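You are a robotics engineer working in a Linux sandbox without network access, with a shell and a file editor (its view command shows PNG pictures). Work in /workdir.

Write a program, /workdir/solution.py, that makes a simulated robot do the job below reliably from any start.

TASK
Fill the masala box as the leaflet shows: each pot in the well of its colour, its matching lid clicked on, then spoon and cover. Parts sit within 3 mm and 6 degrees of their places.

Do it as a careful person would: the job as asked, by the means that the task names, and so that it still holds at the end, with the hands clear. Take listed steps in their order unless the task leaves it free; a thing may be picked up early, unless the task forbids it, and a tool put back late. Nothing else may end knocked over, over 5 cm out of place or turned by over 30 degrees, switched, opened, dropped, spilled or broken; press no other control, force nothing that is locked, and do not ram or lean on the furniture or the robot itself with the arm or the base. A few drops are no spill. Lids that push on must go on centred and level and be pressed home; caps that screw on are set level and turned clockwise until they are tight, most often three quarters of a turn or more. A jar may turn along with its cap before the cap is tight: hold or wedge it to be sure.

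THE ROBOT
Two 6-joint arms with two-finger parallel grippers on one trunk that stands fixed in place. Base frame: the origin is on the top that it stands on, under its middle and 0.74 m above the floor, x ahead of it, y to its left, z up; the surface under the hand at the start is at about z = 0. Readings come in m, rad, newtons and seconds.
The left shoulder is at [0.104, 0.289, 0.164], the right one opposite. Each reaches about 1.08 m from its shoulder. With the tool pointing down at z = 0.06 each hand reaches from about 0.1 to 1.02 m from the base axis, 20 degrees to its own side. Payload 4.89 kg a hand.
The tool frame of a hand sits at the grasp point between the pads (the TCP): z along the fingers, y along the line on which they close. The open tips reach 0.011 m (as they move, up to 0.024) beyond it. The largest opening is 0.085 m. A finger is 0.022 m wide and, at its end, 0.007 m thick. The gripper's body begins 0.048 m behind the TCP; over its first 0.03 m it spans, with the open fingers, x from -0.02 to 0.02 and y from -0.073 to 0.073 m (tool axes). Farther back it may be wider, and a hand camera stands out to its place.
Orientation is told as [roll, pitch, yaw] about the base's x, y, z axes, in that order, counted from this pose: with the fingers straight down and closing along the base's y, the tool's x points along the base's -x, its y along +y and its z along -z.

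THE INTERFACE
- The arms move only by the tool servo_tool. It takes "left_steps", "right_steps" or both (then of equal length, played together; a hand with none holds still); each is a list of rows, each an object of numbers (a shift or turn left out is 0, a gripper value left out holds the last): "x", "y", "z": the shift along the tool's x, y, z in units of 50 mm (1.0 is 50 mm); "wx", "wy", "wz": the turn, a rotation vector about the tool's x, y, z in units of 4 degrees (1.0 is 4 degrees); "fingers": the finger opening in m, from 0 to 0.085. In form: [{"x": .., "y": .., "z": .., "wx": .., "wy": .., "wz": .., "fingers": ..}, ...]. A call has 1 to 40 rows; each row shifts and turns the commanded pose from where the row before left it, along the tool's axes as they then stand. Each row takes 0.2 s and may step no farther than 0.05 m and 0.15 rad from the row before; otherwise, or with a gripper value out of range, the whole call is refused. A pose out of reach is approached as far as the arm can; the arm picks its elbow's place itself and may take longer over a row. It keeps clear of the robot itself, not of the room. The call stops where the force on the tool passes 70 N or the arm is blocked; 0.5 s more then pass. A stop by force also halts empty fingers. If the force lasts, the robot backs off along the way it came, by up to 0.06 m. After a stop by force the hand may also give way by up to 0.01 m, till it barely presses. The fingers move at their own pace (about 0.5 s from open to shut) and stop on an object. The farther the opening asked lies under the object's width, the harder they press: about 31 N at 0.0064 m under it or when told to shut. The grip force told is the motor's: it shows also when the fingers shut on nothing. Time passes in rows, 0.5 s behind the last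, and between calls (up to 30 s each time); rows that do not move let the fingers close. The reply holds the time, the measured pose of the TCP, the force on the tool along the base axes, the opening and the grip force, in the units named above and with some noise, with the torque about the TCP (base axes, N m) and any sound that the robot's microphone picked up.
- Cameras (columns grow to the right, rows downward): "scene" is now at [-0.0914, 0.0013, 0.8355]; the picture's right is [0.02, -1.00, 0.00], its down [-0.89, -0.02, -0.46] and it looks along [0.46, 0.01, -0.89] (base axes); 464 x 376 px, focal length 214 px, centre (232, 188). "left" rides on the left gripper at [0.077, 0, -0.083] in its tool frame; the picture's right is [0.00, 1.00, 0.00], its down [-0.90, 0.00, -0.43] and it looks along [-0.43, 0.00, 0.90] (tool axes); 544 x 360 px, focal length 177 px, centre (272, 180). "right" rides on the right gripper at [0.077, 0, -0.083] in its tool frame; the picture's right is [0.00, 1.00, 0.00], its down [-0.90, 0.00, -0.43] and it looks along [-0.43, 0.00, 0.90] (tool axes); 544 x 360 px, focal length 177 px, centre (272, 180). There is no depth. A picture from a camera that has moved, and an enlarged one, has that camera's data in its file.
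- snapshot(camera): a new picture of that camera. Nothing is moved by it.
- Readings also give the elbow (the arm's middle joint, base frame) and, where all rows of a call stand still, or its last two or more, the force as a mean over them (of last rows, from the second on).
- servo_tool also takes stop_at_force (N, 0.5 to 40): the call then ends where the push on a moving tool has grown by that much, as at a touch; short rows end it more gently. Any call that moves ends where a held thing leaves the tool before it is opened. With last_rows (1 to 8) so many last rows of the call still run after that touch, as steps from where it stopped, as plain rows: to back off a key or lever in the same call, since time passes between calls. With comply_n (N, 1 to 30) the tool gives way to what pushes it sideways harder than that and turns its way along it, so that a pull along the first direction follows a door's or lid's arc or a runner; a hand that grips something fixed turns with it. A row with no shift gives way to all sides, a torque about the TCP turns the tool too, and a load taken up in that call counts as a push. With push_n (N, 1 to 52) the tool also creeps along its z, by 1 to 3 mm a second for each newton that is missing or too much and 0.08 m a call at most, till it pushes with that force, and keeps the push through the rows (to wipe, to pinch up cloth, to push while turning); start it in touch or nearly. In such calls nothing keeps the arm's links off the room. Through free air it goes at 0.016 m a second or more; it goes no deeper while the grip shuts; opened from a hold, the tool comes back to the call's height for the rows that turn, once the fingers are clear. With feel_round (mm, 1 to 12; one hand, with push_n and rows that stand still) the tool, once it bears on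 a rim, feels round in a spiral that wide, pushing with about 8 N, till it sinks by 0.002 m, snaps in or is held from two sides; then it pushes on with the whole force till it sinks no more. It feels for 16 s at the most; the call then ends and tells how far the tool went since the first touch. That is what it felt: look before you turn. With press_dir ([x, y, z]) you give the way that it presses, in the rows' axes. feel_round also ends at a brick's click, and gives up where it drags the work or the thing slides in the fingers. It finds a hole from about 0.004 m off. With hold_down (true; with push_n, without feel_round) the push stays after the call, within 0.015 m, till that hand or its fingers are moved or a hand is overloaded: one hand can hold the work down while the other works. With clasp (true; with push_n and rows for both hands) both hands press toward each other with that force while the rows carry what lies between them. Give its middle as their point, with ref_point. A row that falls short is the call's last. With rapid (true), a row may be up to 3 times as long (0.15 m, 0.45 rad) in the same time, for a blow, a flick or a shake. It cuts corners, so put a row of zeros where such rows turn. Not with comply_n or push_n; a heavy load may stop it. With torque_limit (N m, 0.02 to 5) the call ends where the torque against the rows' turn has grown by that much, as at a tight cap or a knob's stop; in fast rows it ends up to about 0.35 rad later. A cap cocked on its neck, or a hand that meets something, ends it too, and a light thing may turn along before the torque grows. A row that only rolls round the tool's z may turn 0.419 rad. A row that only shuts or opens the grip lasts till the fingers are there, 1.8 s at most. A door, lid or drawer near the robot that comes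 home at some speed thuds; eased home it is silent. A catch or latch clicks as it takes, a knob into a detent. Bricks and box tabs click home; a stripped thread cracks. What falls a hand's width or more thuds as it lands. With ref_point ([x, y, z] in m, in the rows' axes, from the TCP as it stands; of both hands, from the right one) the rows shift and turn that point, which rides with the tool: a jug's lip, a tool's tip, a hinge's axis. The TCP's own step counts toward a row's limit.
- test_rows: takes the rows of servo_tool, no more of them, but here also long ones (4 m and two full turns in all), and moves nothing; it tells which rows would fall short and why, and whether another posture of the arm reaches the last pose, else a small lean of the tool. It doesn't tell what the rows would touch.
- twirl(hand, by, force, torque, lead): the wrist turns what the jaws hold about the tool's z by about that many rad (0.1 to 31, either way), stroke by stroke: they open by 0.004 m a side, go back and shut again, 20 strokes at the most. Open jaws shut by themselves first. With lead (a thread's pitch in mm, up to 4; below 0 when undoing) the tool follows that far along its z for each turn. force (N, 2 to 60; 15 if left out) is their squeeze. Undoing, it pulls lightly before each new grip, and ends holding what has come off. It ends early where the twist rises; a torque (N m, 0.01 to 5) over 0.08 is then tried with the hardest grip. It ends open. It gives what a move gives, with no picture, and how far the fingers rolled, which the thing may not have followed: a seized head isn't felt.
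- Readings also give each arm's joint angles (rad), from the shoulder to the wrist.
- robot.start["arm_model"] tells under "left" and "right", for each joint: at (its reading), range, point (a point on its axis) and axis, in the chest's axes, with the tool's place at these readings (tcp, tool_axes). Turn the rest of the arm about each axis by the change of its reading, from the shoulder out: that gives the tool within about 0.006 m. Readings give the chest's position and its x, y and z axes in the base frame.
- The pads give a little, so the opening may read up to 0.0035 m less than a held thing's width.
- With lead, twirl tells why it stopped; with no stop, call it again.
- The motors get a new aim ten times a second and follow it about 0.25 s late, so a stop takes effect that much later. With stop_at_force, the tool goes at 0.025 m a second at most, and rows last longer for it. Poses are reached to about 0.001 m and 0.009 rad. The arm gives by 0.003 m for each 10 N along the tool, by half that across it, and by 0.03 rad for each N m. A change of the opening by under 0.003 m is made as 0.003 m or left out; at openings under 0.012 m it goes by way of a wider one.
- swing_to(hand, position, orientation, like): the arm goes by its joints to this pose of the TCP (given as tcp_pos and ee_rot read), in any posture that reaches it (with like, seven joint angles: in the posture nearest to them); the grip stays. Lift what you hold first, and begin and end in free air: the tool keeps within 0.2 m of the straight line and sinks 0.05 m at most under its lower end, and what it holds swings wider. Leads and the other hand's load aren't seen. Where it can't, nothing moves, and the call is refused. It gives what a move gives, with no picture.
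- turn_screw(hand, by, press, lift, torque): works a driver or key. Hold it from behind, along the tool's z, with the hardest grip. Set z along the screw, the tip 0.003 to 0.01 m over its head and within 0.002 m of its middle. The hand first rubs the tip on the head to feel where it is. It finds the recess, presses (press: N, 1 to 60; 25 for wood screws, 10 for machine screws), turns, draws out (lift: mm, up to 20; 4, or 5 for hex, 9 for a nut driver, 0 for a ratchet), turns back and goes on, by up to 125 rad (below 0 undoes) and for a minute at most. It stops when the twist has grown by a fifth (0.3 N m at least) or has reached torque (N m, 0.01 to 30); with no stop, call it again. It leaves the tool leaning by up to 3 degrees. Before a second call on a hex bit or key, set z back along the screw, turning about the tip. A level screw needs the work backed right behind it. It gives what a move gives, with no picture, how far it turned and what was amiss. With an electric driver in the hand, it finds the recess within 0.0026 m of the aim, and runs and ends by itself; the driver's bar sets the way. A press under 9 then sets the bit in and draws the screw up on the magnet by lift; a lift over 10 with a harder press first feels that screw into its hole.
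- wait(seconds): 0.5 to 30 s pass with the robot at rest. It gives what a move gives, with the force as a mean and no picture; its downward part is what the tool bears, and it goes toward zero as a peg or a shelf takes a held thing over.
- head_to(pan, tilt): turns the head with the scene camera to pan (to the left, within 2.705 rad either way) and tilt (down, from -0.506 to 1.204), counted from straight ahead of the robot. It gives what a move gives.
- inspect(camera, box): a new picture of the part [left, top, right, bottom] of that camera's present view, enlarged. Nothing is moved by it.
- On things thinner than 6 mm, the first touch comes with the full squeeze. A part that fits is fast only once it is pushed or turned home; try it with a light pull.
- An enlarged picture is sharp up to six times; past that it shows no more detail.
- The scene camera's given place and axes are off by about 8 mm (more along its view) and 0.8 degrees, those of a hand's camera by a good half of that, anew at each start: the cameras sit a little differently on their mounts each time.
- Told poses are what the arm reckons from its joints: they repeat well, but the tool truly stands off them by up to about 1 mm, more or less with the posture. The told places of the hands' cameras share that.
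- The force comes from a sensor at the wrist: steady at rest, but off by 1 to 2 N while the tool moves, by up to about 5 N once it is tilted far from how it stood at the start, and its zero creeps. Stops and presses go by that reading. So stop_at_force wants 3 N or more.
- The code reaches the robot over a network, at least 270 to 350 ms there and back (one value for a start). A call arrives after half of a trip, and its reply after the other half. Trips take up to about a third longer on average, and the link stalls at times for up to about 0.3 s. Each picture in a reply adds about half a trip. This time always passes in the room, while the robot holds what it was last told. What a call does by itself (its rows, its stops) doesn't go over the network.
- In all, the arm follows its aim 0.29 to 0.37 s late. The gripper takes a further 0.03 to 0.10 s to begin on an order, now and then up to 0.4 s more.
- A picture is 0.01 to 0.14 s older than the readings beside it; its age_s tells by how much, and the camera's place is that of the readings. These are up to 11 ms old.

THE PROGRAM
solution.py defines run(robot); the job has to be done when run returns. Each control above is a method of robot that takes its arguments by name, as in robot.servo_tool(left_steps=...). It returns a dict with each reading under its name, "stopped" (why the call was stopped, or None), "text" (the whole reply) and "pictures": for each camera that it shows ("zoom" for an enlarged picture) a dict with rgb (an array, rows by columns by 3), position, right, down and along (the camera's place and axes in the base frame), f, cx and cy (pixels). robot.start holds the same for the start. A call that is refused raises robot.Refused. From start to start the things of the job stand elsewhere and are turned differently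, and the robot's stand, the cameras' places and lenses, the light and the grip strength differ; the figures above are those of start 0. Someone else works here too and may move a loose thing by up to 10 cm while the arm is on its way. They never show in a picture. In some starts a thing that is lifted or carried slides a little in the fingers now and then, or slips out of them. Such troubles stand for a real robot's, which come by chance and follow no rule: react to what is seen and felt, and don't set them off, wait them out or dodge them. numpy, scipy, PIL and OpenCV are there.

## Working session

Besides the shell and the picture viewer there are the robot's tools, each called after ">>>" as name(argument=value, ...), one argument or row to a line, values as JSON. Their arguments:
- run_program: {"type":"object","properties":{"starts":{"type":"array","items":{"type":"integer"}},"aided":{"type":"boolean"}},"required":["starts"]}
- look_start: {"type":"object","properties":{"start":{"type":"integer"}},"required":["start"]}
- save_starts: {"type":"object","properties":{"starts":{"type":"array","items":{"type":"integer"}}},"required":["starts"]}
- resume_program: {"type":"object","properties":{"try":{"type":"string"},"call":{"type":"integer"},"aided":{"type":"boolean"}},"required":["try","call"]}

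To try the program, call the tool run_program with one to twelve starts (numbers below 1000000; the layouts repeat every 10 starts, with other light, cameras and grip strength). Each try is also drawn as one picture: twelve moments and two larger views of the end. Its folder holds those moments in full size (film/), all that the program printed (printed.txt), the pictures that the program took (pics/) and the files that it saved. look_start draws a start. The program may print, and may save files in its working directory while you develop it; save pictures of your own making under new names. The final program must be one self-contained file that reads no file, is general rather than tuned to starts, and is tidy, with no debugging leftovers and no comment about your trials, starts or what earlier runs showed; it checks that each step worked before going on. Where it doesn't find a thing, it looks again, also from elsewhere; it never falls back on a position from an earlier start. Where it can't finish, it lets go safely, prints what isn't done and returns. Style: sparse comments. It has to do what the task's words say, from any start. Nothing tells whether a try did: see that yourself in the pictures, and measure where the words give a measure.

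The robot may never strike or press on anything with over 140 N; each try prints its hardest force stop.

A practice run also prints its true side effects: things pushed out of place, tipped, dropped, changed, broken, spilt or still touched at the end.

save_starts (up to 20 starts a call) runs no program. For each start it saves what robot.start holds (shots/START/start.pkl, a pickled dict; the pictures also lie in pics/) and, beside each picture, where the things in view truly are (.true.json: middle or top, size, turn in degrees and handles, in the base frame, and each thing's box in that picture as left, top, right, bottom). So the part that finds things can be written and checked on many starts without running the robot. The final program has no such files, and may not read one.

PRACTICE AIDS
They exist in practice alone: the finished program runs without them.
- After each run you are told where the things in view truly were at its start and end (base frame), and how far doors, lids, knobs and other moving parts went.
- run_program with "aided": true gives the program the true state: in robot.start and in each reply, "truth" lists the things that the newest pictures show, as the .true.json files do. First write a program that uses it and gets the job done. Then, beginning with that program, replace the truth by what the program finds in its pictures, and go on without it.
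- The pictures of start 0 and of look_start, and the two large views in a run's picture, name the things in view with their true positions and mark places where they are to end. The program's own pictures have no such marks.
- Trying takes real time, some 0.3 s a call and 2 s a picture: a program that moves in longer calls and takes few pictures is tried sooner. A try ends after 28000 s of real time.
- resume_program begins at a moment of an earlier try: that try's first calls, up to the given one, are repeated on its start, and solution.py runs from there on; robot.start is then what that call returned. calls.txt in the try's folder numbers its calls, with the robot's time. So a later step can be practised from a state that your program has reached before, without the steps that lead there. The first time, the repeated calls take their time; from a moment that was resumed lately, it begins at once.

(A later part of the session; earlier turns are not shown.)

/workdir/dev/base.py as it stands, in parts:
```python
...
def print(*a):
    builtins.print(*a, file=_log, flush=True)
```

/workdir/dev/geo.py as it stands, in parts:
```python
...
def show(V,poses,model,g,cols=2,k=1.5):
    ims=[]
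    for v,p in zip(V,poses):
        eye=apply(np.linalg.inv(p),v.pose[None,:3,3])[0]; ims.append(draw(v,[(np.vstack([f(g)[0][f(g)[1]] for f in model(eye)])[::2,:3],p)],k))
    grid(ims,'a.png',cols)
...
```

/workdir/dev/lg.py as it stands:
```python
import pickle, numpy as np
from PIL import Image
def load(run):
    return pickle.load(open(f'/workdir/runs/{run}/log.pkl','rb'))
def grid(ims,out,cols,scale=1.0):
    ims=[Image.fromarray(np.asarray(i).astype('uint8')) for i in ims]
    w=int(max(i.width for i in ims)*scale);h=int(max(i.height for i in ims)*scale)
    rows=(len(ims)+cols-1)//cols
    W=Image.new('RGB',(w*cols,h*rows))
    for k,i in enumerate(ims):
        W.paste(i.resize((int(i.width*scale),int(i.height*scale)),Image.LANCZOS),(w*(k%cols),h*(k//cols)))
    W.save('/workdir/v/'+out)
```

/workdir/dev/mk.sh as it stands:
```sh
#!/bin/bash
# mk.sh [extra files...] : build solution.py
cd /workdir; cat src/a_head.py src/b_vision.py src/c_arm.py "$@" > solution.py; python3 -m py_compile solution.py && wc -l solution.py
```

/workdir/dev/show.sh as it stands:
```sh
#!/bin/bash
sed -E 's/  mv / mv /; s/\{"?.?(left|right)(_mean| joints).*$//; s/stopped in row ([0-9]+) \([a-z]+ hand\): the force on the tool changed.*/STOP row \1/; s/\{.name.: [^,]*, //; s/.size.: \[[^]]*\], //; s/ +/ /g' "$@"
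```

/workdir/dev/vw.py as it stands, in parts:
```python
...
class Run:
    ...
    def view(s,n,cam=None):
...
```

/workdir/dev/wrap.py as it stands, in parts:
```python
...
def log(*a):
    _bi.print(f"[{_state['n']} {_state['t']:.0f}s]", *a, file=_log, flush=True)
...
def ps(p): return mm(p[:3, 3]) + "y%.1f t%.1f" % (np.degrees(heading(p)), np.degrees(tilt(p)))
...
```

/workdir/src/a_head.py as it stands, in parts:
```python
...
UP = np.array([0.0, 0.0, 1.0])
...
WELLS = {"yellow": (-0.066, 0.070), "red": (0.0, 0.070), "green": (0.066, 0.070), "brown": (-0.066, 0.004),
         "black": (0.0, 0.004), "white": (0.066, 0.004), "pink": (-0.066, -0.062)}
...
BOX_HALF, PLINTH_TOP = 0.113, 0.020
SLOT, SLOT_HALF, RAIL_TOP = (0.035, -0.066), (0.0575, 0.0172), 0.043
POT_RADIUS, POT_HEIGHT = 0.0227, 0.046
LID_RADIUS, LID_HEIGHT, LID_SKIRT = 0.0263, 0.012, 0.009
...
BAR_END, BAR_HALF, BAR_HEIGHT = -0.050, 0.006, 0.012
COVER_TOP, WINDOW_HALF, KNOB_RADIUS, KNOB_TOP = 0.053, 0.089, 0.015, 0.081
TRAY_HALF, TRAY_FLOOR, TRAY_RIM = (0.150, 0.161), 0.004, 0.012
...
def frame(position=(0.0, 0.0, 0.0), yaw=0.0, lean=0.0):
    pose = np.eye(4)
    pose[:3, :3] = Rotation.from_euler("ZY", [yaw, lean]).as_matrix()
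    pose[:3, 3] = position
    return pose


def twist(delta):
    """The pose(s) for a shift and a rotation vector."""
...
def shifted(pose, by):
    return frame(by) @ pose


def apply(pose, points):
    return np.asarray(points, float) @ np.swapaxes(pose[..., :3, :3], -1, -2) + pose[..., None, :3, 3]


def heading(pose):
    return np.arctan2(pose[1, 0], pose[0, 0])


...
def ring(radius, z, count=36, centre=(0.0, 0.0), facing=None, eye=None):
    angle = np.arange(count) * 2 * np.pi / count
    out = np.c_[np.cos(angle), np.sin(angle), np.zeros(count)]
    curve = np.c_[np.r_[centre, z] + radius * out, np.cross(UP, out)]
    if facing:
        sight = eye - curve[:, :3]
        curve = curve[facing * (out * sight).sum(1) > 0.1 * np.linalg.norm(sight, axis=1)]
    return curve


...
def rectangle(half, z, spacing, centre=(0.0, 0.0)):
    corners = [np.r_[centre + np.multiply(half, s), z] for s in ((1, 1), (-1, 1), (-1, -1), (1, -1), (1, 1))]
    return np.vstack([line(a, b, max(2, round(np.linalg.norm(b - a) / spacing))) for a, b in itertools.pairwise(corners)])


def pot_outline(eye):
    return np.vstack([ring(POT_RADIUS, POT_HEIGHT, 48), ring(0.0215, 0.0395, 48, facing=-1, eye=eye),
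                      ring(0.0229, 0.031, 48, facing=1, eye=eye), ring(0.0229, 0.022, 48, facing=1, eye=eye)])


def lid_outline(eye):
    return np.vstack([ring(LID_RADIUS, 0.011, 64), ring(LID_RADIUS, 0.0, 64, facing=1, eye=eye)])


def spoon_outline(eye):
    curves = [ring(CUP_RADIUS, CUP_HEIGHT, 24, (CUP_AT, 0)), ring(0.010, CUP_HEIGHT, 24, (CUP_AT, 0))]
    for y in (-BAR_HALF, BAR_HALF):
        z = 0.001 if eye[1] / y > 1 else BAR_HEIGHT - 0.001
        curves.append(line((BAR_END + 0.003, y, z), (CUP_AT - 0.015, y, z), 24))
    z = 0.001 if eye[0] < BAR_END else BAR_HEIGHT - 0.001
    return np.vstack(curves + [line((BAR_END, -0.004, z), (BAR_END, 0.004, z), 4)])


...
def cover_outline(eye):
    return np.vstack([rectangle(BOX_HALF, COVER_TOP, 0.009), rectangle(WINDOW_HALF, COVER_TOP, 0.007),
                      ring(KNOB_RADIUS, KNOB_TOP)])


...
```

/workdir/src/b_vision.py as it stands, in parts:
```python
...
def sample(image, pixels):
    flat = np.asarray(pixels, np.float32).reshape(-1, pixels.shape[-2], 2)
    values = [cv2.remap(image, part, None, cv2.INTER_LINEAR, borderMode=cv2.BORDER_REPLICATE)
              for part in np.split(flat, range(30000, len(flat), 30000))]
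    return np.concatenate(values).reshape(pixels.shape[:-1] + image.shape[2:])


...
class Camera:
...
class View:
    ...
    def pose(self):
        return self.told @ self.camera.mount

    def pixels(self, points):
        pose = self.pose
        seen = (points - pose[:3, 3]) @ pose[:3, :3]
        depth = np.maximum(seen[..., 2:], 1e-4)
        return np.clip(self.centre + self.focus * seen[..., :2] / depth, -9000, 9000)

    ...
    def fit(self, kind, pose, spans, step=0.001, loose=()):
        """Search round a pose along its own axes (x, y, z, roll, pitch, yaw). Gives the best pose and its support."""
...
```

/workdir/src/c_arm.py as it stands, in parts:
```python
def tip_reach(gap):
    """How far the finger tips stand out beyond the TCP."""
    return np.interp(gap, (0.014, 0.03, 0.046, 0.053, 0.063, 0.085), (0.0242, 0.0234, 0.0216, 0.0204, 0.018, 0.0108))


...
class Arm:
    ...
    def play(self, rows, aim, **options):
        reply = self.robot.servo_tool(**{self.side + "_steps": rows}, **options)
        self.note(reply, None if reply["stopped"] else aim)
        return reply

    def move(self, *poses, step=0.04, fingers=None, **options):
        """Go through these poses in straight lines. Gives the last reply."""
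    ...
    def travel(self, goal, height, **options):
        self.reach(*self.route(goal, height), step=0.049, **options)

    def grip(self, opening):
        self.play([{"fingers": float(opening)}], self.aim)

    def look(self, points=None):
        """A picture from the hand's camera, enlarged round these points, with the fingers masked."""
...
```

View /workdir/v/a.png

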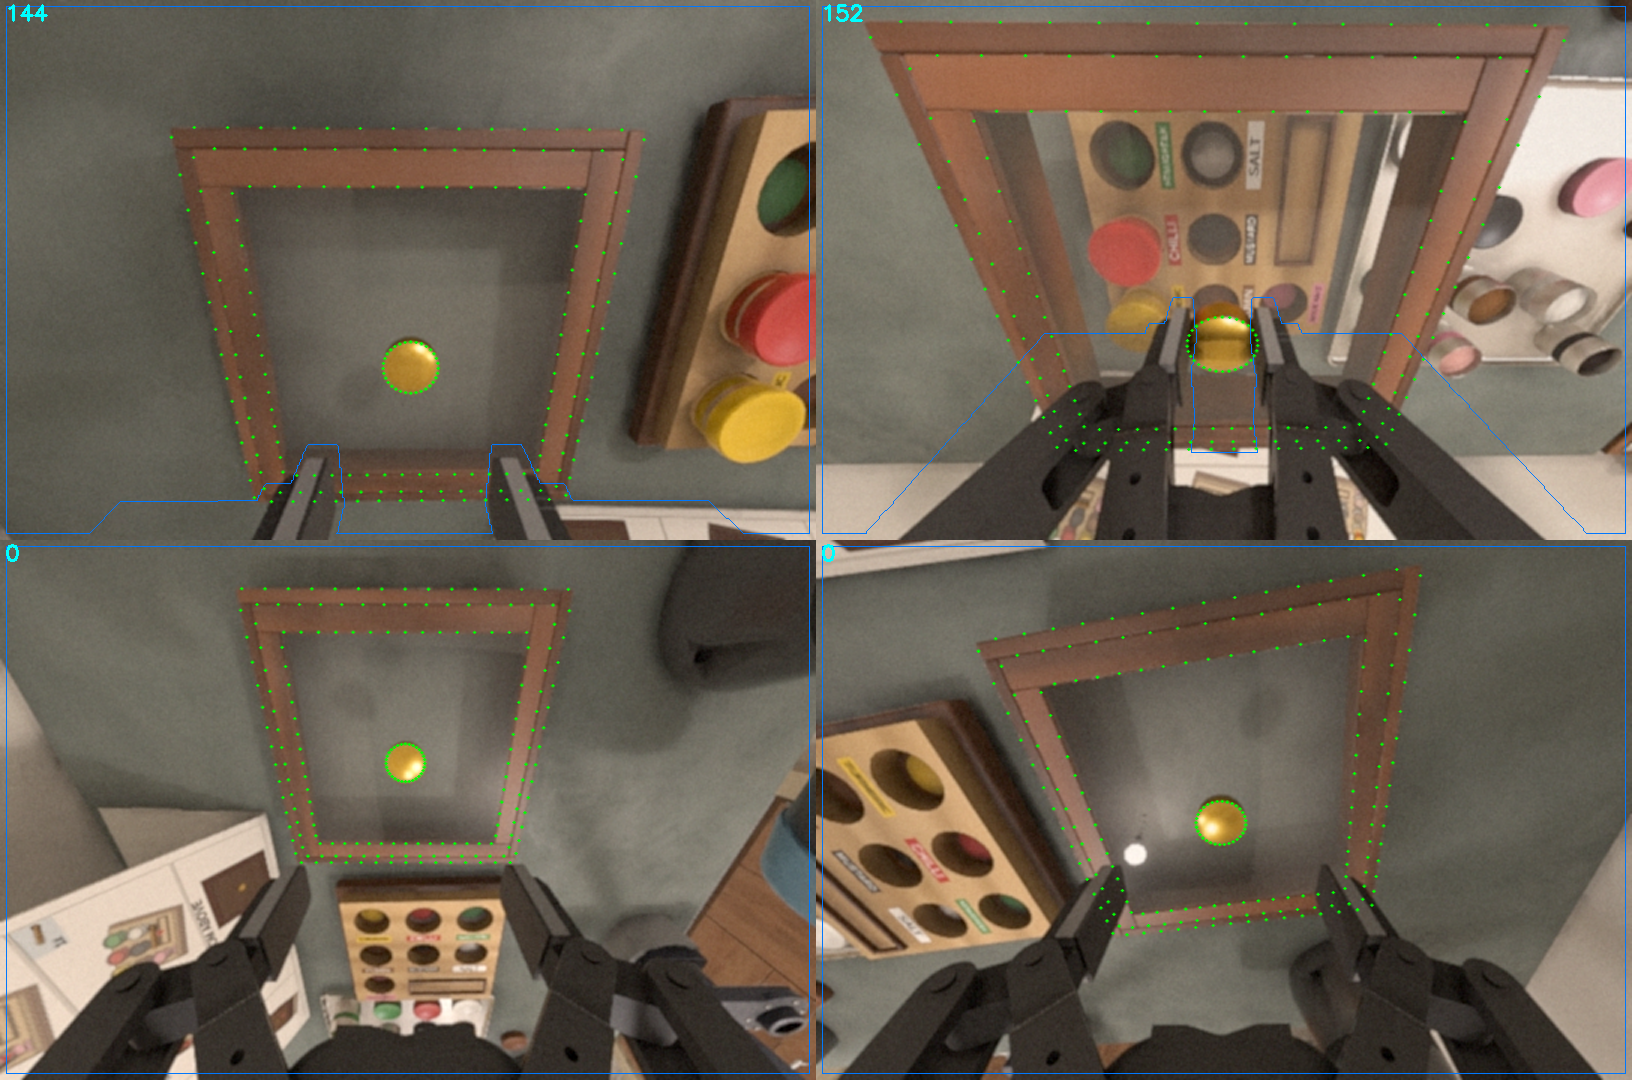

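```bash
cd /workdir; python3 - <<'E'
p='/workdir/src/a_head.py'; s=open(p).read()
s=s.replace("POT_RADIUS, POT_HEIGHT = 0.0227, 0.046","POT_RADIUS, POT_HEIGHT = 0.0229, 0.046")
s=s.replace("COVER_TOP, WINDOW_HALF, KNOB_RADIUS, KNOB_TOP = 0.053, 0.089, 0.015, 0.081","COVER_TOP, WINDOW_HALF, KNOB_RADIUS, KNOB_TOP = 0.058, 0.088, 0.015, 0.0804")
s=s.replace("""        curve = curve[facing * (out * sight).sum(1) > 0.1 * np.linalg.norm(sight, axis=1)]""","""        curve = curve[facing * ((out * sight).sum(1) / np.linalg.norm(sight, axis=1) - 0.08) > 0]""")
a=s.index("def pot_outline"); b=s.index("def spoon_outline")
s=s[:a]+'''def pot_outline(eye):
    near = [(0.0212, POT_HEIGHT), (POT_RADIUS, 0.0324), (POT_RADIUS, 0.0229), (POT_RADIUS, 0.0035)]
    far = [(0.0228, 0.0463), (0.0212, 0.0402)]
    return np.vstack([ring(radius, z, 48, facing=facing, eye=eye)
                      for facing, rings in ((1, near), (-1, far)) for radius, z in rings])


def lid_outline(eye):
    return np.vstack([ring(LID_RADIUS, 0.0107, 64), ring(0.025, LID_HEIGHT, 24), ring(LID_RADIUS, 0, 64, facing=1, eye=eye)])


'''+s[b:]
s=s.replace("""    return np.vstack([rectangle(BOX_HALF, COVER_TOP, 0.009), rectangle(WINDOW_HALF, COVER_TOP, 0.007),
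                      ring(KNOB_RADIUS, KNOB_TOP)])""","""    return np.vstack([rectangle(0.1123, COVER_TOP, 0.009), rectangle(0.1038, COVER_TOP, 0.018),
                      rectangle(WINDOW_HALF, COVER_TOP + 0.001, 0.007), ring(KNOB_RADIUS, KNOB_TOP)])""")
open(p,'w').write(s)
E
cat > dev/x3.py <<'E'


def tp(name):
    t = _state["truth"][name]; return frame((*t["centre"][:2], t["foot_top_z"][0]), np.radians(t["yaw"]))
def around(pose, r, h):
    return apply(pose, np.vstack([ring(r, 0, 12)[:, :3], ring(r, h, 12)[:, :3]]))
def tr(name): log("TRUTH", name, _state["truth"].get(name))
def run(robot):
    L = Arm(robot, "left")
    L.camera.mount = twist(np.array((1.2,-2.0,-3.9,3.9,1.3,-2.7)) / 1e3)
    box = frame((0.3312, -0.0093, 0), np.radians(-178.4))
    L.move(frame((0.4001, -0.0782, 0.081), heading(L.pose)), fingers=0.066); L.grip(0); L.move(shifted(L.pose, UP * 0.008), step=0.002); L.look(); tr("yellow spice lid"); tr("turmeric pot")
    L.move(shifted(L.pose, UP * -0.008), step=0.002); L.grip(0.066); L.move(shifted(L.pose, UP * 0.06)); L.look(); tr("yellow spice lid"); tr("turmeric pot")
    def pick(kind, name, yaw, opening, tips, width):
        p = tp(name); p = frame(p[:3, 3], yaw)
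        H = lambda p: frame(p[:3, 3] + UP * (tips + tip_reach(width)), heading(p))
        L.travel(shifted(H(p), UP * 0.07), 0.13, fingers=opening)
        v = L.look(around(p, 0.04, 0.046 if kind == "pot" else 0.012))
        p, q = v.fit(kind, p, (0.004, 0.004, 0, 0, 0, 0), loose=(2,))
        p[2, 3] = 0.004
        L.move(shifted(H(p), UP * 0.02), H(p))
        held = np.linalg.inv(L.pose) @ p
        L.grip(0); L.move(shifted(L.pose, UP * 0.08))
        p = L.pose @ held
        v = L.look(around(p, 0.03, 0.046 if kind == "pot" else 0.012)); p, q = v.fit(kind, p, (0.002, 0.002, 0.002, 0, 0.04, 0))
        held = np.linalg.inv(L.pose) @ p; log("held after", ps(held))
        return held
    def press(colour, name):
        p = frame(apply(box, [(*WELLS[colour], 0.058)])[0])
        v = L.look(around(p, 0.045, 0.012)); p, q = v.fit("lid", p, (0.003, 0.003, 0.004, 0, 0, 0)); tr(name)
        L.move(frame((*p[:2, 3], 0.10), heading(L.pose)), fingers=0)
        L.move(shifted(L.pose, -0.012 * UP), step=0.002, stop_at_force=3)
        L.play([{"z": 0.04}] * 6 + [{}] * 2, None)
        L.move(shifted(L.pose, UP * 0.07)); L.grip(0.066)
        v = L.look(around(p, 0.045, 0.012)); v.fit("lid", p, (0.002, 0.002, 0.003, 0, 0, 0)); tr(name)
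    def over(held, xy, z, yaw):
        goal = lambda z: frame(apply(box, [(*xy, z)])[0], heading(box) + yaw) @ np.linalg.inv(held)
        L.travel(goal(z), 0.15)
        return goal
    for colour, name, off in (("green", "fenugreek pot", (0.0015, 0.0015)), ("brown", "cumin pot", (-0.002, 0.002)), ("black", "mustard pot", (0.003, 0.003)), ("white", "salt pot", (0, 0))):
        log("==", name, off)
        held = pick("pot", name, 0.785, 0.062, 0.030, 0.046)
        goal = over(held, np.add(WELLS[colour], off), 0.043, np.pi * 0.75)
        L.move(goal(0.016), step=0.003, stop_at_force=10); log("pot at", ps(L.pose @ held))
        if (L.pose @ held)[2, 3] > 0.024:
            L.play([{}] * 3, None, push_n=10, feel_round=6); log("pot at", ps(L.pose @ held))
        L.grip(0.06); L.move(shifted(L.pose, UP * 0.06)); L.look(); tr(name); tr("masala box base")
    for colour, off, ingrip in (("red", (0, 0), True), ("green", (0.0015, 0.0015), False), ("black", (-0.002, 0.002), False), ("white", (0, 0), False)):
        name = colour + " spice lid"; log("==", name, off)
        held = pick("lid", name, 0.785, 0.068, 0.0025, 0.0526)
        goal = over(held, np.add(WELLS[colour], off), 0.07, np.pi * 0.75)
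        L.move(goal(0.055), step=0.002, stop_at_force=6); log("lid at", ps(L.pose @ held))
        if (L.pose @ held)[2, 3] > 0.061:
            L.play([{}] * 3, None, push_n=8, feel_round=5); log("lid at", ps(L.pose @ held))
        if ingrip:
            L.play([{"z": 0.04}] * 6 + [{}] * 2, None); L.play([{"z": -0.1}] * 2, None)
        L.grip(0.066); L.move(shifted(L.pose, UP * 0.07))
        press(colour, name)
E
dev/mk.sh dev/x3.py dev/wrap.py
```

```text
686 solution.py
```

>>> resume_program(
  try="010_start0",
  call=81,
  aided=true,
)

```text
start 0: the program ran to its end; ended at 450 s after 133 calls; force stops 0; side effects: none; picture: runs/013_start0/film.png
truly, at the start (base frame, m): masala box base middle [0.331, -0.008, 0.022], turned -178.0 degrees; turmeric pot middle [0.459, 0.329, 0.027], turned -90.0 degrees; chilli pot middle [0.388, 0.407, 0.027], turned -90.0 degrees; fenugreek pot middle [0.459, 0.173, 0.027], turned -90.0 degrees; cumin pot middle [0.388, 0.251, 0.027], turned -90.0 degrees; mustard pot middle [0.459, 0.407, 0.027], turned -90.0 degrees; salt pot middle [0.388, 0.329, 0.027], turned -90.0 degrees; rock salt pot middle [0.459, 0.251, 0.027], turned -90.0 degrees; wooden spice spoon middle [0.282, 0.407, 0.011], turned 0.0 degrees; masala box cover middle [0.354, -0.297, 0.042], turned -90.0 degrees; yellow spice lid middle [0.247, 0.251, 0.01], turned 90.0 degrees; red spice lid middle [0.318, 0.173, 0.01], turned 90.0 degrees; green spice lid middle [0.388, 0.173, 0.01], turned 90.0 degrees; black spice lid middle [0.318, 0.251, 0.01], turned 90.0 degrees; white spice lid middle [0.249, 0.163, 0.01], turned -84.0 degrees; pink spice lid middle [0.284, 0.337, 0.01], turned -117.0 degrees
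truly, at the end (base frame, m): masala box base middle [0.331, -0.006, 0.022], turned -178.0 degrees; turmeric pot middle [0.399, -0.075, 0.043], turned -178.0 degrees; chilli pot middle [0.333, -0.078, 0.043], turned 16.0 degrees; fenugreek pot middle [0.266, -0.08, 0.043], turned -165.0 degrees; cumin pot middle [0.398, -0.009, 0.043], turned -179.0 degrees; mustard pot middle [0.332, -0.01, 0.043], turned -166.0 degrees; salt pot middle [0.264, -0.013, 0.043], turned -178.0 degrees; rock salt pot middle [0.458, 0.252, 0.027], turned -90.0 degrees; wooden spice spoon middle [0.282, 0.409, 0.011], turned 0.0 degrees; masala box cover middle [0.354, -0.297, 0.042], turned -90.0 degrees; yellow spice lid middle [0.399, -0.076, 0.064], turned 1.0 degrees; red spice lid middle [0.333, -0.078, 0.063], turned 2.0 degrees; green spice lid middle [0.435, 0.194, 0.01], turned 89.0 degrees; brown spice lid middle [0.141, 0.294, 0.006], turned 97.0 degrees; black spice lid middle [0.332, -0.01, 0.063], turned 3.0 degrees; white spice lid middle [0.264, -0.013, 0.063], turned -168.0 degrees
```

```bash
cd /workdir; dev/show.sh runs/013_start0/dev.txt | grep -E "TRUTH|==|fit|held| at |stop_at|push_n|heard|mv l 8 " | sed -E 's/\[-?0\. +-?0\. +(-?[0-9.]+)\]/\1/; s/ \(left hand\)//' | cut -c1-200
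```

```text
[8 146s] TRUTH yellow spice lid 'centre': [0.4, -0.078, 0.072], 'yaw': 1.0, 'tilt': 1, 'foot_top_z': [0.065, 0.079]}
[8 146s] TRUTH turmeric pot 'centre': [0.399, -0.077, 0.05], 'yaw': -178.0, 'tilt': 1, 'foot_top_z': [0.027, 0.074]}
[12 152s] TRUTH yellow spice lid 'centre': [0.399, -0.077, 0.064], 'yaw': 1.0, 'tilt': 0, 'foot_top_z': [0.058, 0.071]}
[12 152s] TRUTH turmeric pot 'centre': [0.399, -0.077, 0.043], 'yaw': -178.0, 'tilt': 0, 'foot_top_z': [0.02, 0.066]}
[12 152s] == fenugreek pot (0.0015, 0.0015)
[14 158s] fit 14 pot (459.7,171.2,3.8)y45.0 t0.0 q0.71 moved (0.7,-1.8,-0.2)
[18 165s] fit 18 pot (460.1,170.8,83.8)y45.0 t0.1 q0.78 moved (0.6,-0.1,-1.7)
[18 165s] held after (0.7,-0.1,-52.8)y-0.0 t0.3
[20 173s] mv l 10 {'stop_at_force': 10} (266.4,-81.0,89.5) [ 0. 0. -0.75] F [0.6, 2.4, 0.4] gap 0.046 31.0 STOP row 6: touch as w 
[20 173s] pot at (267.0,-82.8,35.7)y-43.3 t0.2
[21 177s] mv l 3 {'push_n': 10, 'feel_round': 6} (266.2,-80.1,73.2) -0.76 F [-0.2, -0.1, 1.1] gap 0.046 30.9 STOP row 3: it sank and bears again, or is held from two {'the left tool went since the fir
[21 177s] pot at (266.7,-82.1,19.4)y-43.6 t0.2
[24 180s] TRUTH fenugreek pot 'centre': [0.266, -0.081, 0.043], 'yaw': -179.0, 'tilt': 0, 'foot_top_z': [0.02, 0.066]}
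[24 180s] TRUTH masala box base 'centre': [0.331, -0.008, 0.022], 'yaw': -178.0, 'tilt': 0, 'foot_top_z': [0.0, 0.043]}
[24 180s] == cumin pot (-0.002, 0.002)
[26 185s] fit 26 pot (388.8,249.2,3.9)y45.0 t0.0 q0.73 moved (0.8,-1.8,-0.1)
[30 191s] fit 30 pot (388.2,249.8,83.5)y45.0 t0.0 q0.77 moved (-0.4,0.3,-0.7)
[30 191s] held after (0.5,-0.3,-52.4)y0.0 t0.2
[32 199s] mv l 9 {'stop_at_force': 10} (398.9,-12.0,90.1) [ 0. 0.01 -0.75] F [-1.4, 0.7, 1.9] gap 0.046 31.0 STOP row 5: touch as w 
[32 199s] pot at (399.3,-13.8,36.8)y-43.1 t0.2
[33 205s] mv l 3 {'push_n': 10, 'feel_round': 6} (397.3,-11.0,73.0) [ 0.01 -0. -0.75] F [0.0, 0.2, 0.6] gap 0.046 30.6 STOP row 3: it sank and bears again, or is held from two {'the left tool went sin
[33 205s] pot at (398.4,-13.0,19.7)y-43.1 t0.6
[36 208s] TRUTH cumin pot 'centre': [0.397, -0.011, 0.043], 'yaw': -179.0, 'tilt': 0, 'foot_top_z': [0.02, 0.066]}
[36 208s] TRUTH masala box base 'centre': [0.331, -0.008, 0.022], 'yaw': -178.0, 'tilt': 0, 'foot_top_z': [0.0, 0.043]}
[36 208s] == mustard pot (0.003, 0.003)
[38 212s] fit 38 pot (459.5,405.3,4.0)y45.0 t0.0 q0.70 moved (0.5,-1.7,-0.0)
[42 218s] fit 42 pot (458.7,405.9,83.5)y45.4 t0.1 q0.80 moved (-0.6,0.8,-1.2)
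[42 218s] held after (0.3,-0.2,-53.0)y0.2 t0.1
[44 225s] mv l 10 {'stop_at_force': 10} (328.4,-15.1,91.4) -0.76 F [0.5, 0.3, 1.1] gap 0.046 30.9 STOP row 5: touch as w 
[44 225s] pot at (328.5,-16.8,37.4)y-43.2 t0.4
[45 233s] mv l 3 {'push_n': 10, 'feel_round': 6} (329.7,-12.0,73.4) [ 0. 0.01 -0.76] F [-0.2, 0.2, 0.8] gap 0.046 31.2 STOP row 3: it sank and bears again, or is held from two {'the left tool went sin
[45 233s] pot at (329.8,-13.3,19.4)y-43.2 t0.6
[48 236s] TRUTH mustard pot 'centre': [0.33, -0.012, 0.043], 'yaw': -178.0, 'tilt': 0, 'foot_top_z': [0.02, 0.066]}
[48 236s] TRUTH masala box base 'centre': [0.331, -0.008, 0.022], 'yaw': -178.0, 'tilt': 0, 'foot_top_z': [0.0, 0.043]}
[48 236s] == salt pot (0, 0)
[50 242s] fit 50 pot (388.9,327.2,4.2)y45.0 t0.0 q0.66 moved (0.9,-1.8,0.2)
[54 248s] fit 54 pot (388.7,327.5,83.7)y45.0 t0.2 q0.81 moved (0.6,0.7,0.4)
[54 248s] held after (0.1,-0.2,-53.0)y0.3 t0.3
[56 257s] mv l 10 {'stop_at_force': 10} (265.9,-13.6,73.5) [ 0. 0. -0.76] F [-1.6, 2.0, 8.1] gap 0.046 31.5 
[56 257s] pot at (266.4,-15.0,20.0)y-43.4 t0.2
[59 260s] TRUTH salt pot 'centre': [0.266, -0.014, 0.043], 'yaw': -178.0, 'tilt': 0, 'foot_top_z': [0.02, 0.066]}
[59 260s] TRUTH masala box base 'centre': [0.331, -0.008, 0.022], 'yaw': -178.0, 'tilt': 0, 'foot_top_z': [0.0, 0.043]}
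[59 260s] == red spice lid (0, 0)
[61 266s] fit 61 lid (318.6,171.7,3.4)y45.0 t0.0 q0.81 moved (0.6,-1.3,-0.6)
[65 272s] fit 65 lid (319.2,170.9,84.0)y45.0 t0.1 q0.79 moved (0.1,-0.7,0.6)
[65 272s] held after (-0.5,-0.2,-22.4)y-0.1 t0.1
[67 280s] mv l 8 {'stop_at_force': 6} (334.1,-78.1,88.5) [ 0. -0. -0.75] F [-0.1, 0.2, -0.3] gap 0.0528 31.0 STOP row 5: touch as w 
[67 280s] lid at (333.9,-79.5,65.2)y-43.2 t0.2
[68 296s] mv l 3 {'push_n': 8, 'feel_round': 5} (333.7,-79.8,81.4) [ 0.01 0. -0.71] F [-0.2, 1.3, 1.0] gap 0.0528 30.7 STOP row 3: it sank and bears again, or is held from two {'the left tool went sin
[68 296s] lid at (333.5,-80.9,58.1)y-40.7 t0.5
[69 299s] mv l 8 (334.8,-80.0,77.0) [ 0.01 0. -0.71] F [-0.2, 4.7, 18.3] gap 0.0528 31.0 
[73 303s] fit 73 lid (333.3,-79.8,58.0)y0.0 t0.0 q0.66 moved (0.1,-0.5,0.0)
[73 303s] TRUTH red spice lid 'centre': [0.333, -0.078, 0.064], 'yaw': 2.0, 'tilt': 0, 'foot_top_z': [0.058, 0.071]}
[75 307s] mv l 6 {'stop_at_force': 3} (333.0,-78.2,93.8) [ 0. -0. -0.71] F [-0.2, -0.1, 0.9] gap 0.0 21.3 STOP row 6: touch as w 
[76 310s] mv l 8 (333.1,-78.6,92.3) [ 0. -0. -0.71] F [-3.9, 5.7, 24.2] gap 0.0 20.9 {'heard': 'snap'}
[79 313s] fit 79 lid (333.5,-80.1,56.5)y0.0 t0.0 q0.65 moved (0.2,-0.3,-1.5)
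[79 313s] TRUTH red spice lid 'centre': [0.333, -0.078, 0.063], 'yaw': 2.0, 'tilt': 0, 'foot_top_z': [0.057, 0.069]}
[79 313s] == green spice lid (0.0015, 0.0015)
[81 319s] fit 81 lid (389.3,171.9,3.5)y45.0 t0.0 q0.80 moved (1.3,-1.1,-0.5)
[85 324s] fit 85 lid (392.0,171.2,82.9)y45.0 t3.0 q0.21 moved (3.0,-0.7,-1.1)
[85 324s] held after (2.1,-3.1,-24.2)y-0.0 t2.9
[87 332s] mv l 8 {'stop_at_force': 6} (267.7,-78.6,90.0) [ 0. 0.05 -0.75] F [0.2, 0.4, 0.6] gap 0.0 25.1 STOP row 6: touch as w 
[87 332s] lid at (266.4,-82.7,65.1)y-43.1 t0.1
[88 350s] mv l 3 {'push_n': 8, 'feel_round': 5} (268.1,-83.8,90.1) [ 0.01 0.05 -0.75] F [5.2, 2.7, 8.5] gap 0.0 21.0 {'the left tool went since the first touch': '[0.0006, -0.0048, 0.0]'}
[88 350s] lid at (267.0,-87.9,65.2)y-43.0 t0.4
[91 354s] fit 91 lid (267.1,-77.4,56.6)y0.0 t0.0 q0.38 moved (-0.1,3.7,-1.4)
[91 354s] TRUTH green spice lid 'centre': [0.436, 0.193, 0.01], 'yaw': 89.0, 'tilt': 0, 'foot_top_z': [0.004, 0.016]}
[93 359s] mv l 7 {'stop_at_force': 3} (264.6,-76.1,89.5) [-0.01 0.01 -0.75] F [0.5, 0.0, 0.1] gap 0.0 23.3 STOP row 7: touch as w 
[94 362s] mv l 8 (264.5,-76.0,89.2) [-0.01 0. -0.75] F [-4.8, 7.1, 30.1] gap 0.0 20.8 
[97 365s] fit 97 lid (266.8,-77.7,55.5)y0.0 t0.0 q0.40 moved (-0.3,-0.2,-1.1)
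[97 365s] TRUTH green spice lid 'centre': [0.436, 0.193, 0.01], 'yaw': 89.0, 'tilt': 0, 'foot_top_z': [0.004, 0.016]}
[97 365s] == black spice lid (-0.002, 0.002)
[99 370s] fit 99 lid (318.7,250.0,3.6)y45.0 t0.0 q0.83 moved (0.7,-1.0,-0.4)
[103 376s] fit 103 lid (318.1,249.8,83.6)y45.0 t0.1 q0.79 moved (0.1,0.1,-0.1)
[103 376s] held after (0.5,-0.3,-22.6)y0.0 t0.1
[105 384s] mv l 8 {'stop_at_force': 6} (333.7,-14.0,87.5) [ 0. 0. -0.75] F [0.1, 0.5, 0.9] gap 0.0528 31.0 STOP row 6: touch as w 
[105 384s] lid at (334.2,-15.7,63.9)y-43.3 t0.2
[106 402s] mv l 3 {'push_n': 8, 'feel_round': 5} (333.0,-9.6,81.0) [ 0.01 0. -0.74] F [-2.7, -0.1, 7.2] gap 0.0528 30.7 {'the left tool went since the first touch': '[-0.0006, 0.0042, -0.0052]'}
[106 402s] lid at (333.7,-11.3,57.4)y-42.3 t0.4
[109 405s] fit 109 lid (333.6,-11.3,57.7)y0.0 t0.0 q0.62 moved (2.3,2.0,-0.3)
[109 405s] TRUTH black spice lid 'centre': [0.333, -0.009, 0.064], 'yaw': 3.0, 'tilt': 0, 'foot_top_z': [0.058, 0.071]}
[111 409s] mv l 7 {'stop_at_force': 3} (333.9,-10.4,94.0) [ 0. -0. -0.74] F [0.5, 0.1, 0.7] gap 0.0 21.5 STOP row 6: touch as w 
[112 412s] mv l 8 (333.8,-10.9,92.3) [ 0. -0. -0.74] F [-5.2, 4.5, 25.4] gap 0.0 21.2 {'heard': 'snap'}
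[115 415s] fit 115 lid (333.1,-11.5,56.6)y0.0 t0.0 q0.61 moved (-0.5,-0.1,-1.1)
[115 415s] TRUTH black spice lid 'centre': [0.332, -0.01, 0.063], 'yaw': 3.0, 'tilt': 0, 'foot_top_z': [0.057, 0.069]}
[115 415s] == white spice lid (0, 0)
[117 420s] fit 117 lid (250.0,161.7,4.0)y45.0 t0.0 q0.58 moved (1.0,-1.3,-0.0)
[121 426s] fit 121 lid (252.9,162.5,79.8)y45.0 t0.2 q0.60 moved (1.6,1.0,-3.4)
[121 426s] held after (1.4,-0.1,-27.3)y0.1 t0.6
[123 434s] mv l 7 {'stop_at_force': 6} (264.6,-12.9,92.6) [-0.01 0. -0.76] F [0.3, 0.4, 0.4] gap 0.0516 30.6 STOP row 5: touch as w 
[123 434s] lid at (265.6,-15.4,64.3)y-43.4 t0.1
[124 436s] mv l 3 {'push_n': 8, 'feel_round': 5} (263.9,-12.9,87.0) [-0.02 0.01 -0.76] F [-0.3, 0.3, 1.4] gap 0.0516 30.5 STOP row 3: it sank and bears again, or is held from two {'the left tool went 
[124 436s] lid at (264.7,-15.4,58.7)y-43.5 t0.5
[127 440s] fit 127 lid (264.8,-15.6,58.1)y0.0 t0.0 q0.73 moved (-0.5,-0.5,0.1)
[127 440s] TRUTH white spice lid 'centre': [0.264, -0.014, 0.064], 'yaw': -168.0, 'tilt': 0, 'foot_top_z': [0.058, 0.071]}
[129 444s] mv l 7 {'stop_at_force': 3} (265.4,-15.0,94.3) [ 0. 0. -0.76] F [-0.2, 0.3, 0.3] gap 0.0 20.9 STOP row 6: touch as w 
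[130 446s] mv l 8 (265.5,-14.8,92.3) [ 0. 0. -0.76] F [-1.4, 4.4, 26.1] gap 0.0 20.6 {'heard': 'snap'}
[133 450s] fit 133 lid (264.9,-15.0,56.9)y0.0 t0.0 q0.72 moved (0.1,0.7,-1.2)
[133 450s] TRUTH white spice lid 'centre': [0.264, -0.013, 0.063], 'yaw': -168.0, 'tilt': 0, 'foot_top_z': [0.057, 0.069]}
```

```bash
cd /workdir; dev/show.sh runs/013_start0/dev.txt | grep -E "^\[(8[0-6]|11[6-9]|12[0-2]) " | cut -c1-150; grep -E "^\[(21|88) .*mv" runs/013_start0/dev.txt | cut -c100-500; cd dev; python3 vw.py 013_start0 2 1.2 81 85 117 121
```

```text
[80 319s] mv l 20 (387.1,175.1,97.9) [0. 0. 0.79] F [-0.4, 0.0, -0.2] gap 0.0665 0.0 
[81 319s] fit 81 lid (389.3,171.9,3.5)y45.0 t0.0 q0.80 moved (1.3,-1.1,-0.5)
[82 321s] mv l 3 (388.6,173.2,27.3) [0. 0. 0.79] F [0.3, 0.2, 0.1] gap 0.0665 0.1 
[83 323s] mv l 1 (388.6,173.1,27.8) [0. 0. 0.79] F [0.0, -0.1, 0.2] gap 0.0 25.1 
[84 324s] mv l 2 (388.2,173.2,107.3) [ 0. -0. 0.79] F [-0.1, -0.5, -0.5] gap 0.0 25.1 
[85 324s] fit 85 lid (392.0,171.2,82.9)y45.0 t3.0 q0.21 moved (3.0,-0.7,-1.1)
[85 324s] held after (2.1,-3.1,-24.2)y-0.0 t2.9
[86 330s] mv l 21 (267.1,-78.3,94.8) [ 0. 0.06 -0.75] F [0.4, 0.3, 0.1] gap 0.0 24.8 
[116 420s] mv l 14 (248.8,165.2,98.0) [0. 0. 0.79] F [0.5, 0.1, 0.4] gap 0.0688 0.1 
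[117 420s] fit 117 lid (250.0,161.7,4.0)y45.0 t0.0 q0.58 moved (1.0,-1.3,-0.0)
[118 422s] mv l 3 (250.0,163.2,28.9) [-0. 0. 0.78] F [-0.1, 0.1, 4.4] gap 0.0691 1.1 
[119 424s] mv l 1 (251.8,162.2,33.0) [-0.02 -0. 0.78] F [2.1, -2.7, 13.8] gap 0.0516 30.7 
[120 426s] mv l 3 (251.3,163.0,108.1) [-0. -0. 0.78] F [0.2, 0.1, -0.3] gap 0.0516 30.0 
[121 426s] fit 121 lid (252.9,162.5,79.8)y45.0 t0.2 q0.60 moved (1.6,1.0,-3.4)
[121 426s] held after (1.4,-0.1,-27.3)y0.1 t0.6
[122 432s] mv l 19 (264.1,-12.5,96.4) [-0.01 0.01 -0.76] F [0.3, -0.4, -0.2] gap 0.0516 30.0 
-0.1, 1.1] gap 0.046 30.9 STOP row 3 (left hand): it sank and bears again, or is held from two  {'the left tool went since the first touch': '[-0.0001, 0.0011, -0.0166]'}
7, 8.5] gap 0.0 21.0  {'the left tool went since the first touch': '[0.0006, -0.0048, 0.0]'}
```

View /workdir/v/a.png

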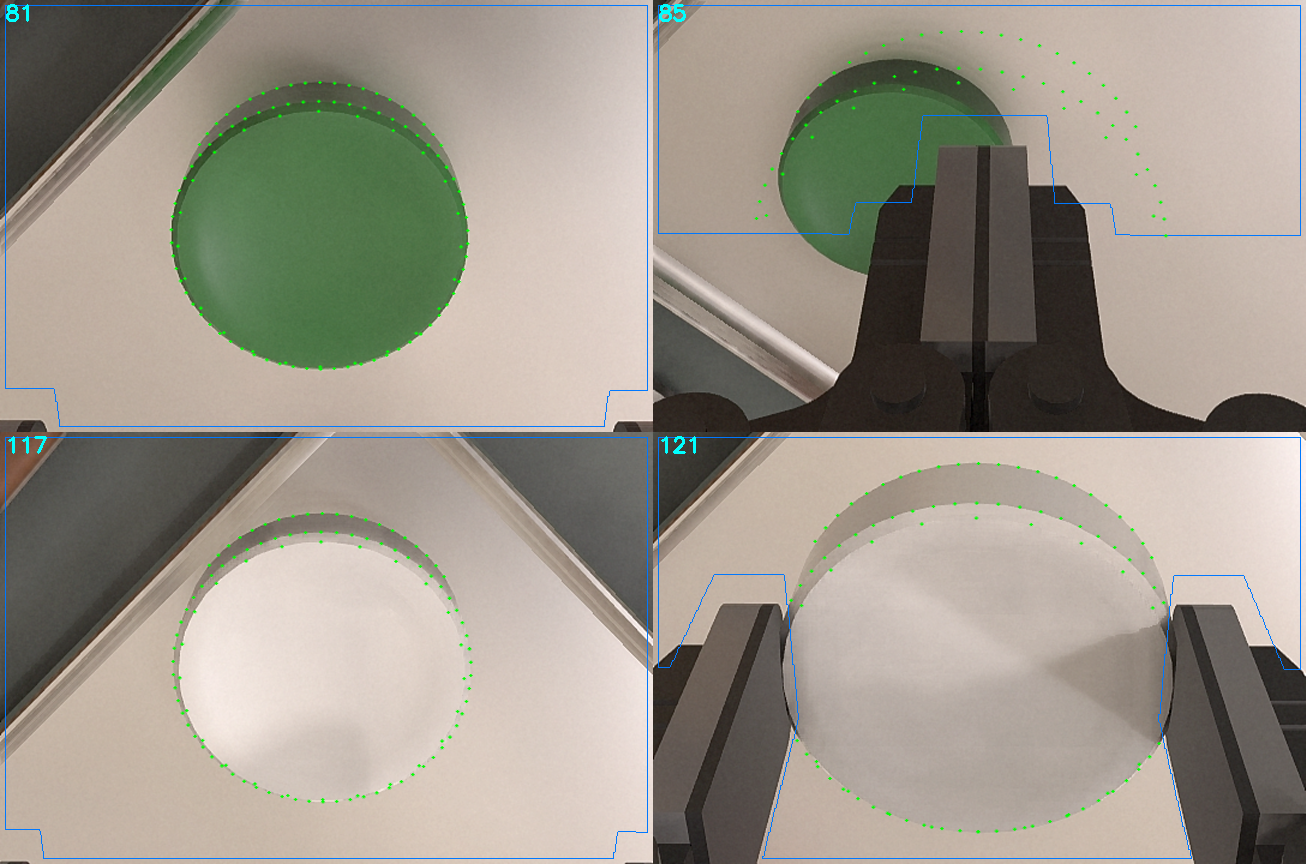

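```bash
cd /workdir/dev
cat > t6.py <<'E'
from geo import *
from lg import load
def plan(v,xr,yr,z,res,step=0.005):
    X,Y=np.meshgrid(np.arange(*xr,res),np.arange(*yr,res)); im=sample(v.rgb,v.pixels(np.dstack([X,Y,np.full(X.shape,z)]))).copy()
    for k in np.arange(np.ceil(xr[0]/step),xr[1]/step):
        p=int(round((k*step-xr[0])/res)); im[:,p:p+1]=im[:,p:p+1]*0.6+np.array((255,0,0) if k%10==0 else (0,255,255) if k%2==0 else (0,90,255))*0.4
    for k in np.arange(np.ceil(yr[0]/step),yr[1]/step):
        p=int(round((k*step-yr[0])/res)); im[p:p+1]=im[p:p+1]*0.6+np.array((255,0,0) if k%10==0 else (0,255,255) if k%2==0 else (0,90,255))*0.4
    return im
r=Run('013_start0'); r0=Run('010_start0'); cam=r.view(117).camera
L=load('007_start0')[:-1]; tv=[View(e['pic'],cam) for e in L if e['tag']=='tray'][0]
ims=[plan(r.view(117),(0.195,0.275),(0.12,0.18),z,0.00015) for z in (0.004,0.012,0.016)]
ims+=[plan(r0.view(n),(0.225,0.305),(0.385,0.445),z,0.00015) for n,z in((119,0.004),(122,0.004),(122,0.016))]
grid(ims,'a.png',3)
print(r.view(117).pose[:3,3]*1e3,r0.view(119).pose[:3,3]*1e3,r0.view(122).pose[:3,3]*1e3)
ims=[]
for s in range(10):
    D=load(f'006_start{s}'); T=D[-1]; v=[View(e['pic'],Camera()) for e in D[:-1] if e['tag']=='s2'][0]
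    ims.append(plan(v,(0.15,0.65),(-0.35,0.6),0.0,0.0016,0.05))
    print(s,'box',T['masala box base']['centre'][:2],T['masala box base']['yaw'],'cover',T['masala box cover']['centre'][:2],'potx',max(t['centre'][0] for k,t in T.items() if 'pot' in k),'spoon',T['wooden spice spoon']['centre'][:2])
grid(ims,'b.png',5)
E
python3 t6.py
```

```text
[191.2 108.2 182.6] [199.8 406.1 191.3] [202.3 405.4 140.4]
0 box [0.331, -0.008] -178.0 cover [0.354, -0.297] potx 0.459 spoon [0.282, 0.407]
1 box [0.208, -0.109] 96.0 cover [0.34, -0.457] potx 0.425 spoon [0.251, 0.352]
2 box [0.27, -0.085] -70.0 cover [0.305, -0.428] potx 0.424 spoon [0.232, 0.357]
3 box [0.291, 0.089] -86.0 cover [0.276, -0.201] potx 0.454 spoon [0.272, 0.509]
4 box [0.329, 0.083] -85.0 cover [0.233, -0.219] potx 0.462 spoon [0.264, 0.505]
5 box [0.253, -0.039] -82.0 cover [0.317, -0.338] potx 0.426 spoon [0.232, 0.407]
6 box [0.204, -0.022] 86.0 cover [0.338, -0.384] potx 0.477 spoon [0.299, 0.413]
7 box [0.323, -0.065] -90.0 cover [0.338, -0.389] potx 0.459 spoon [0.282, 0.357]
8 box [0.286, -0.031] 98.0 cover [0.38, -0.386] potx 0.459 spoon [0.282, 0.407]
9 box [0.316, 0.072] -87.0 cover [0.256, -0.23] potx 0.462 spoon [0.282, 0.507]
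```

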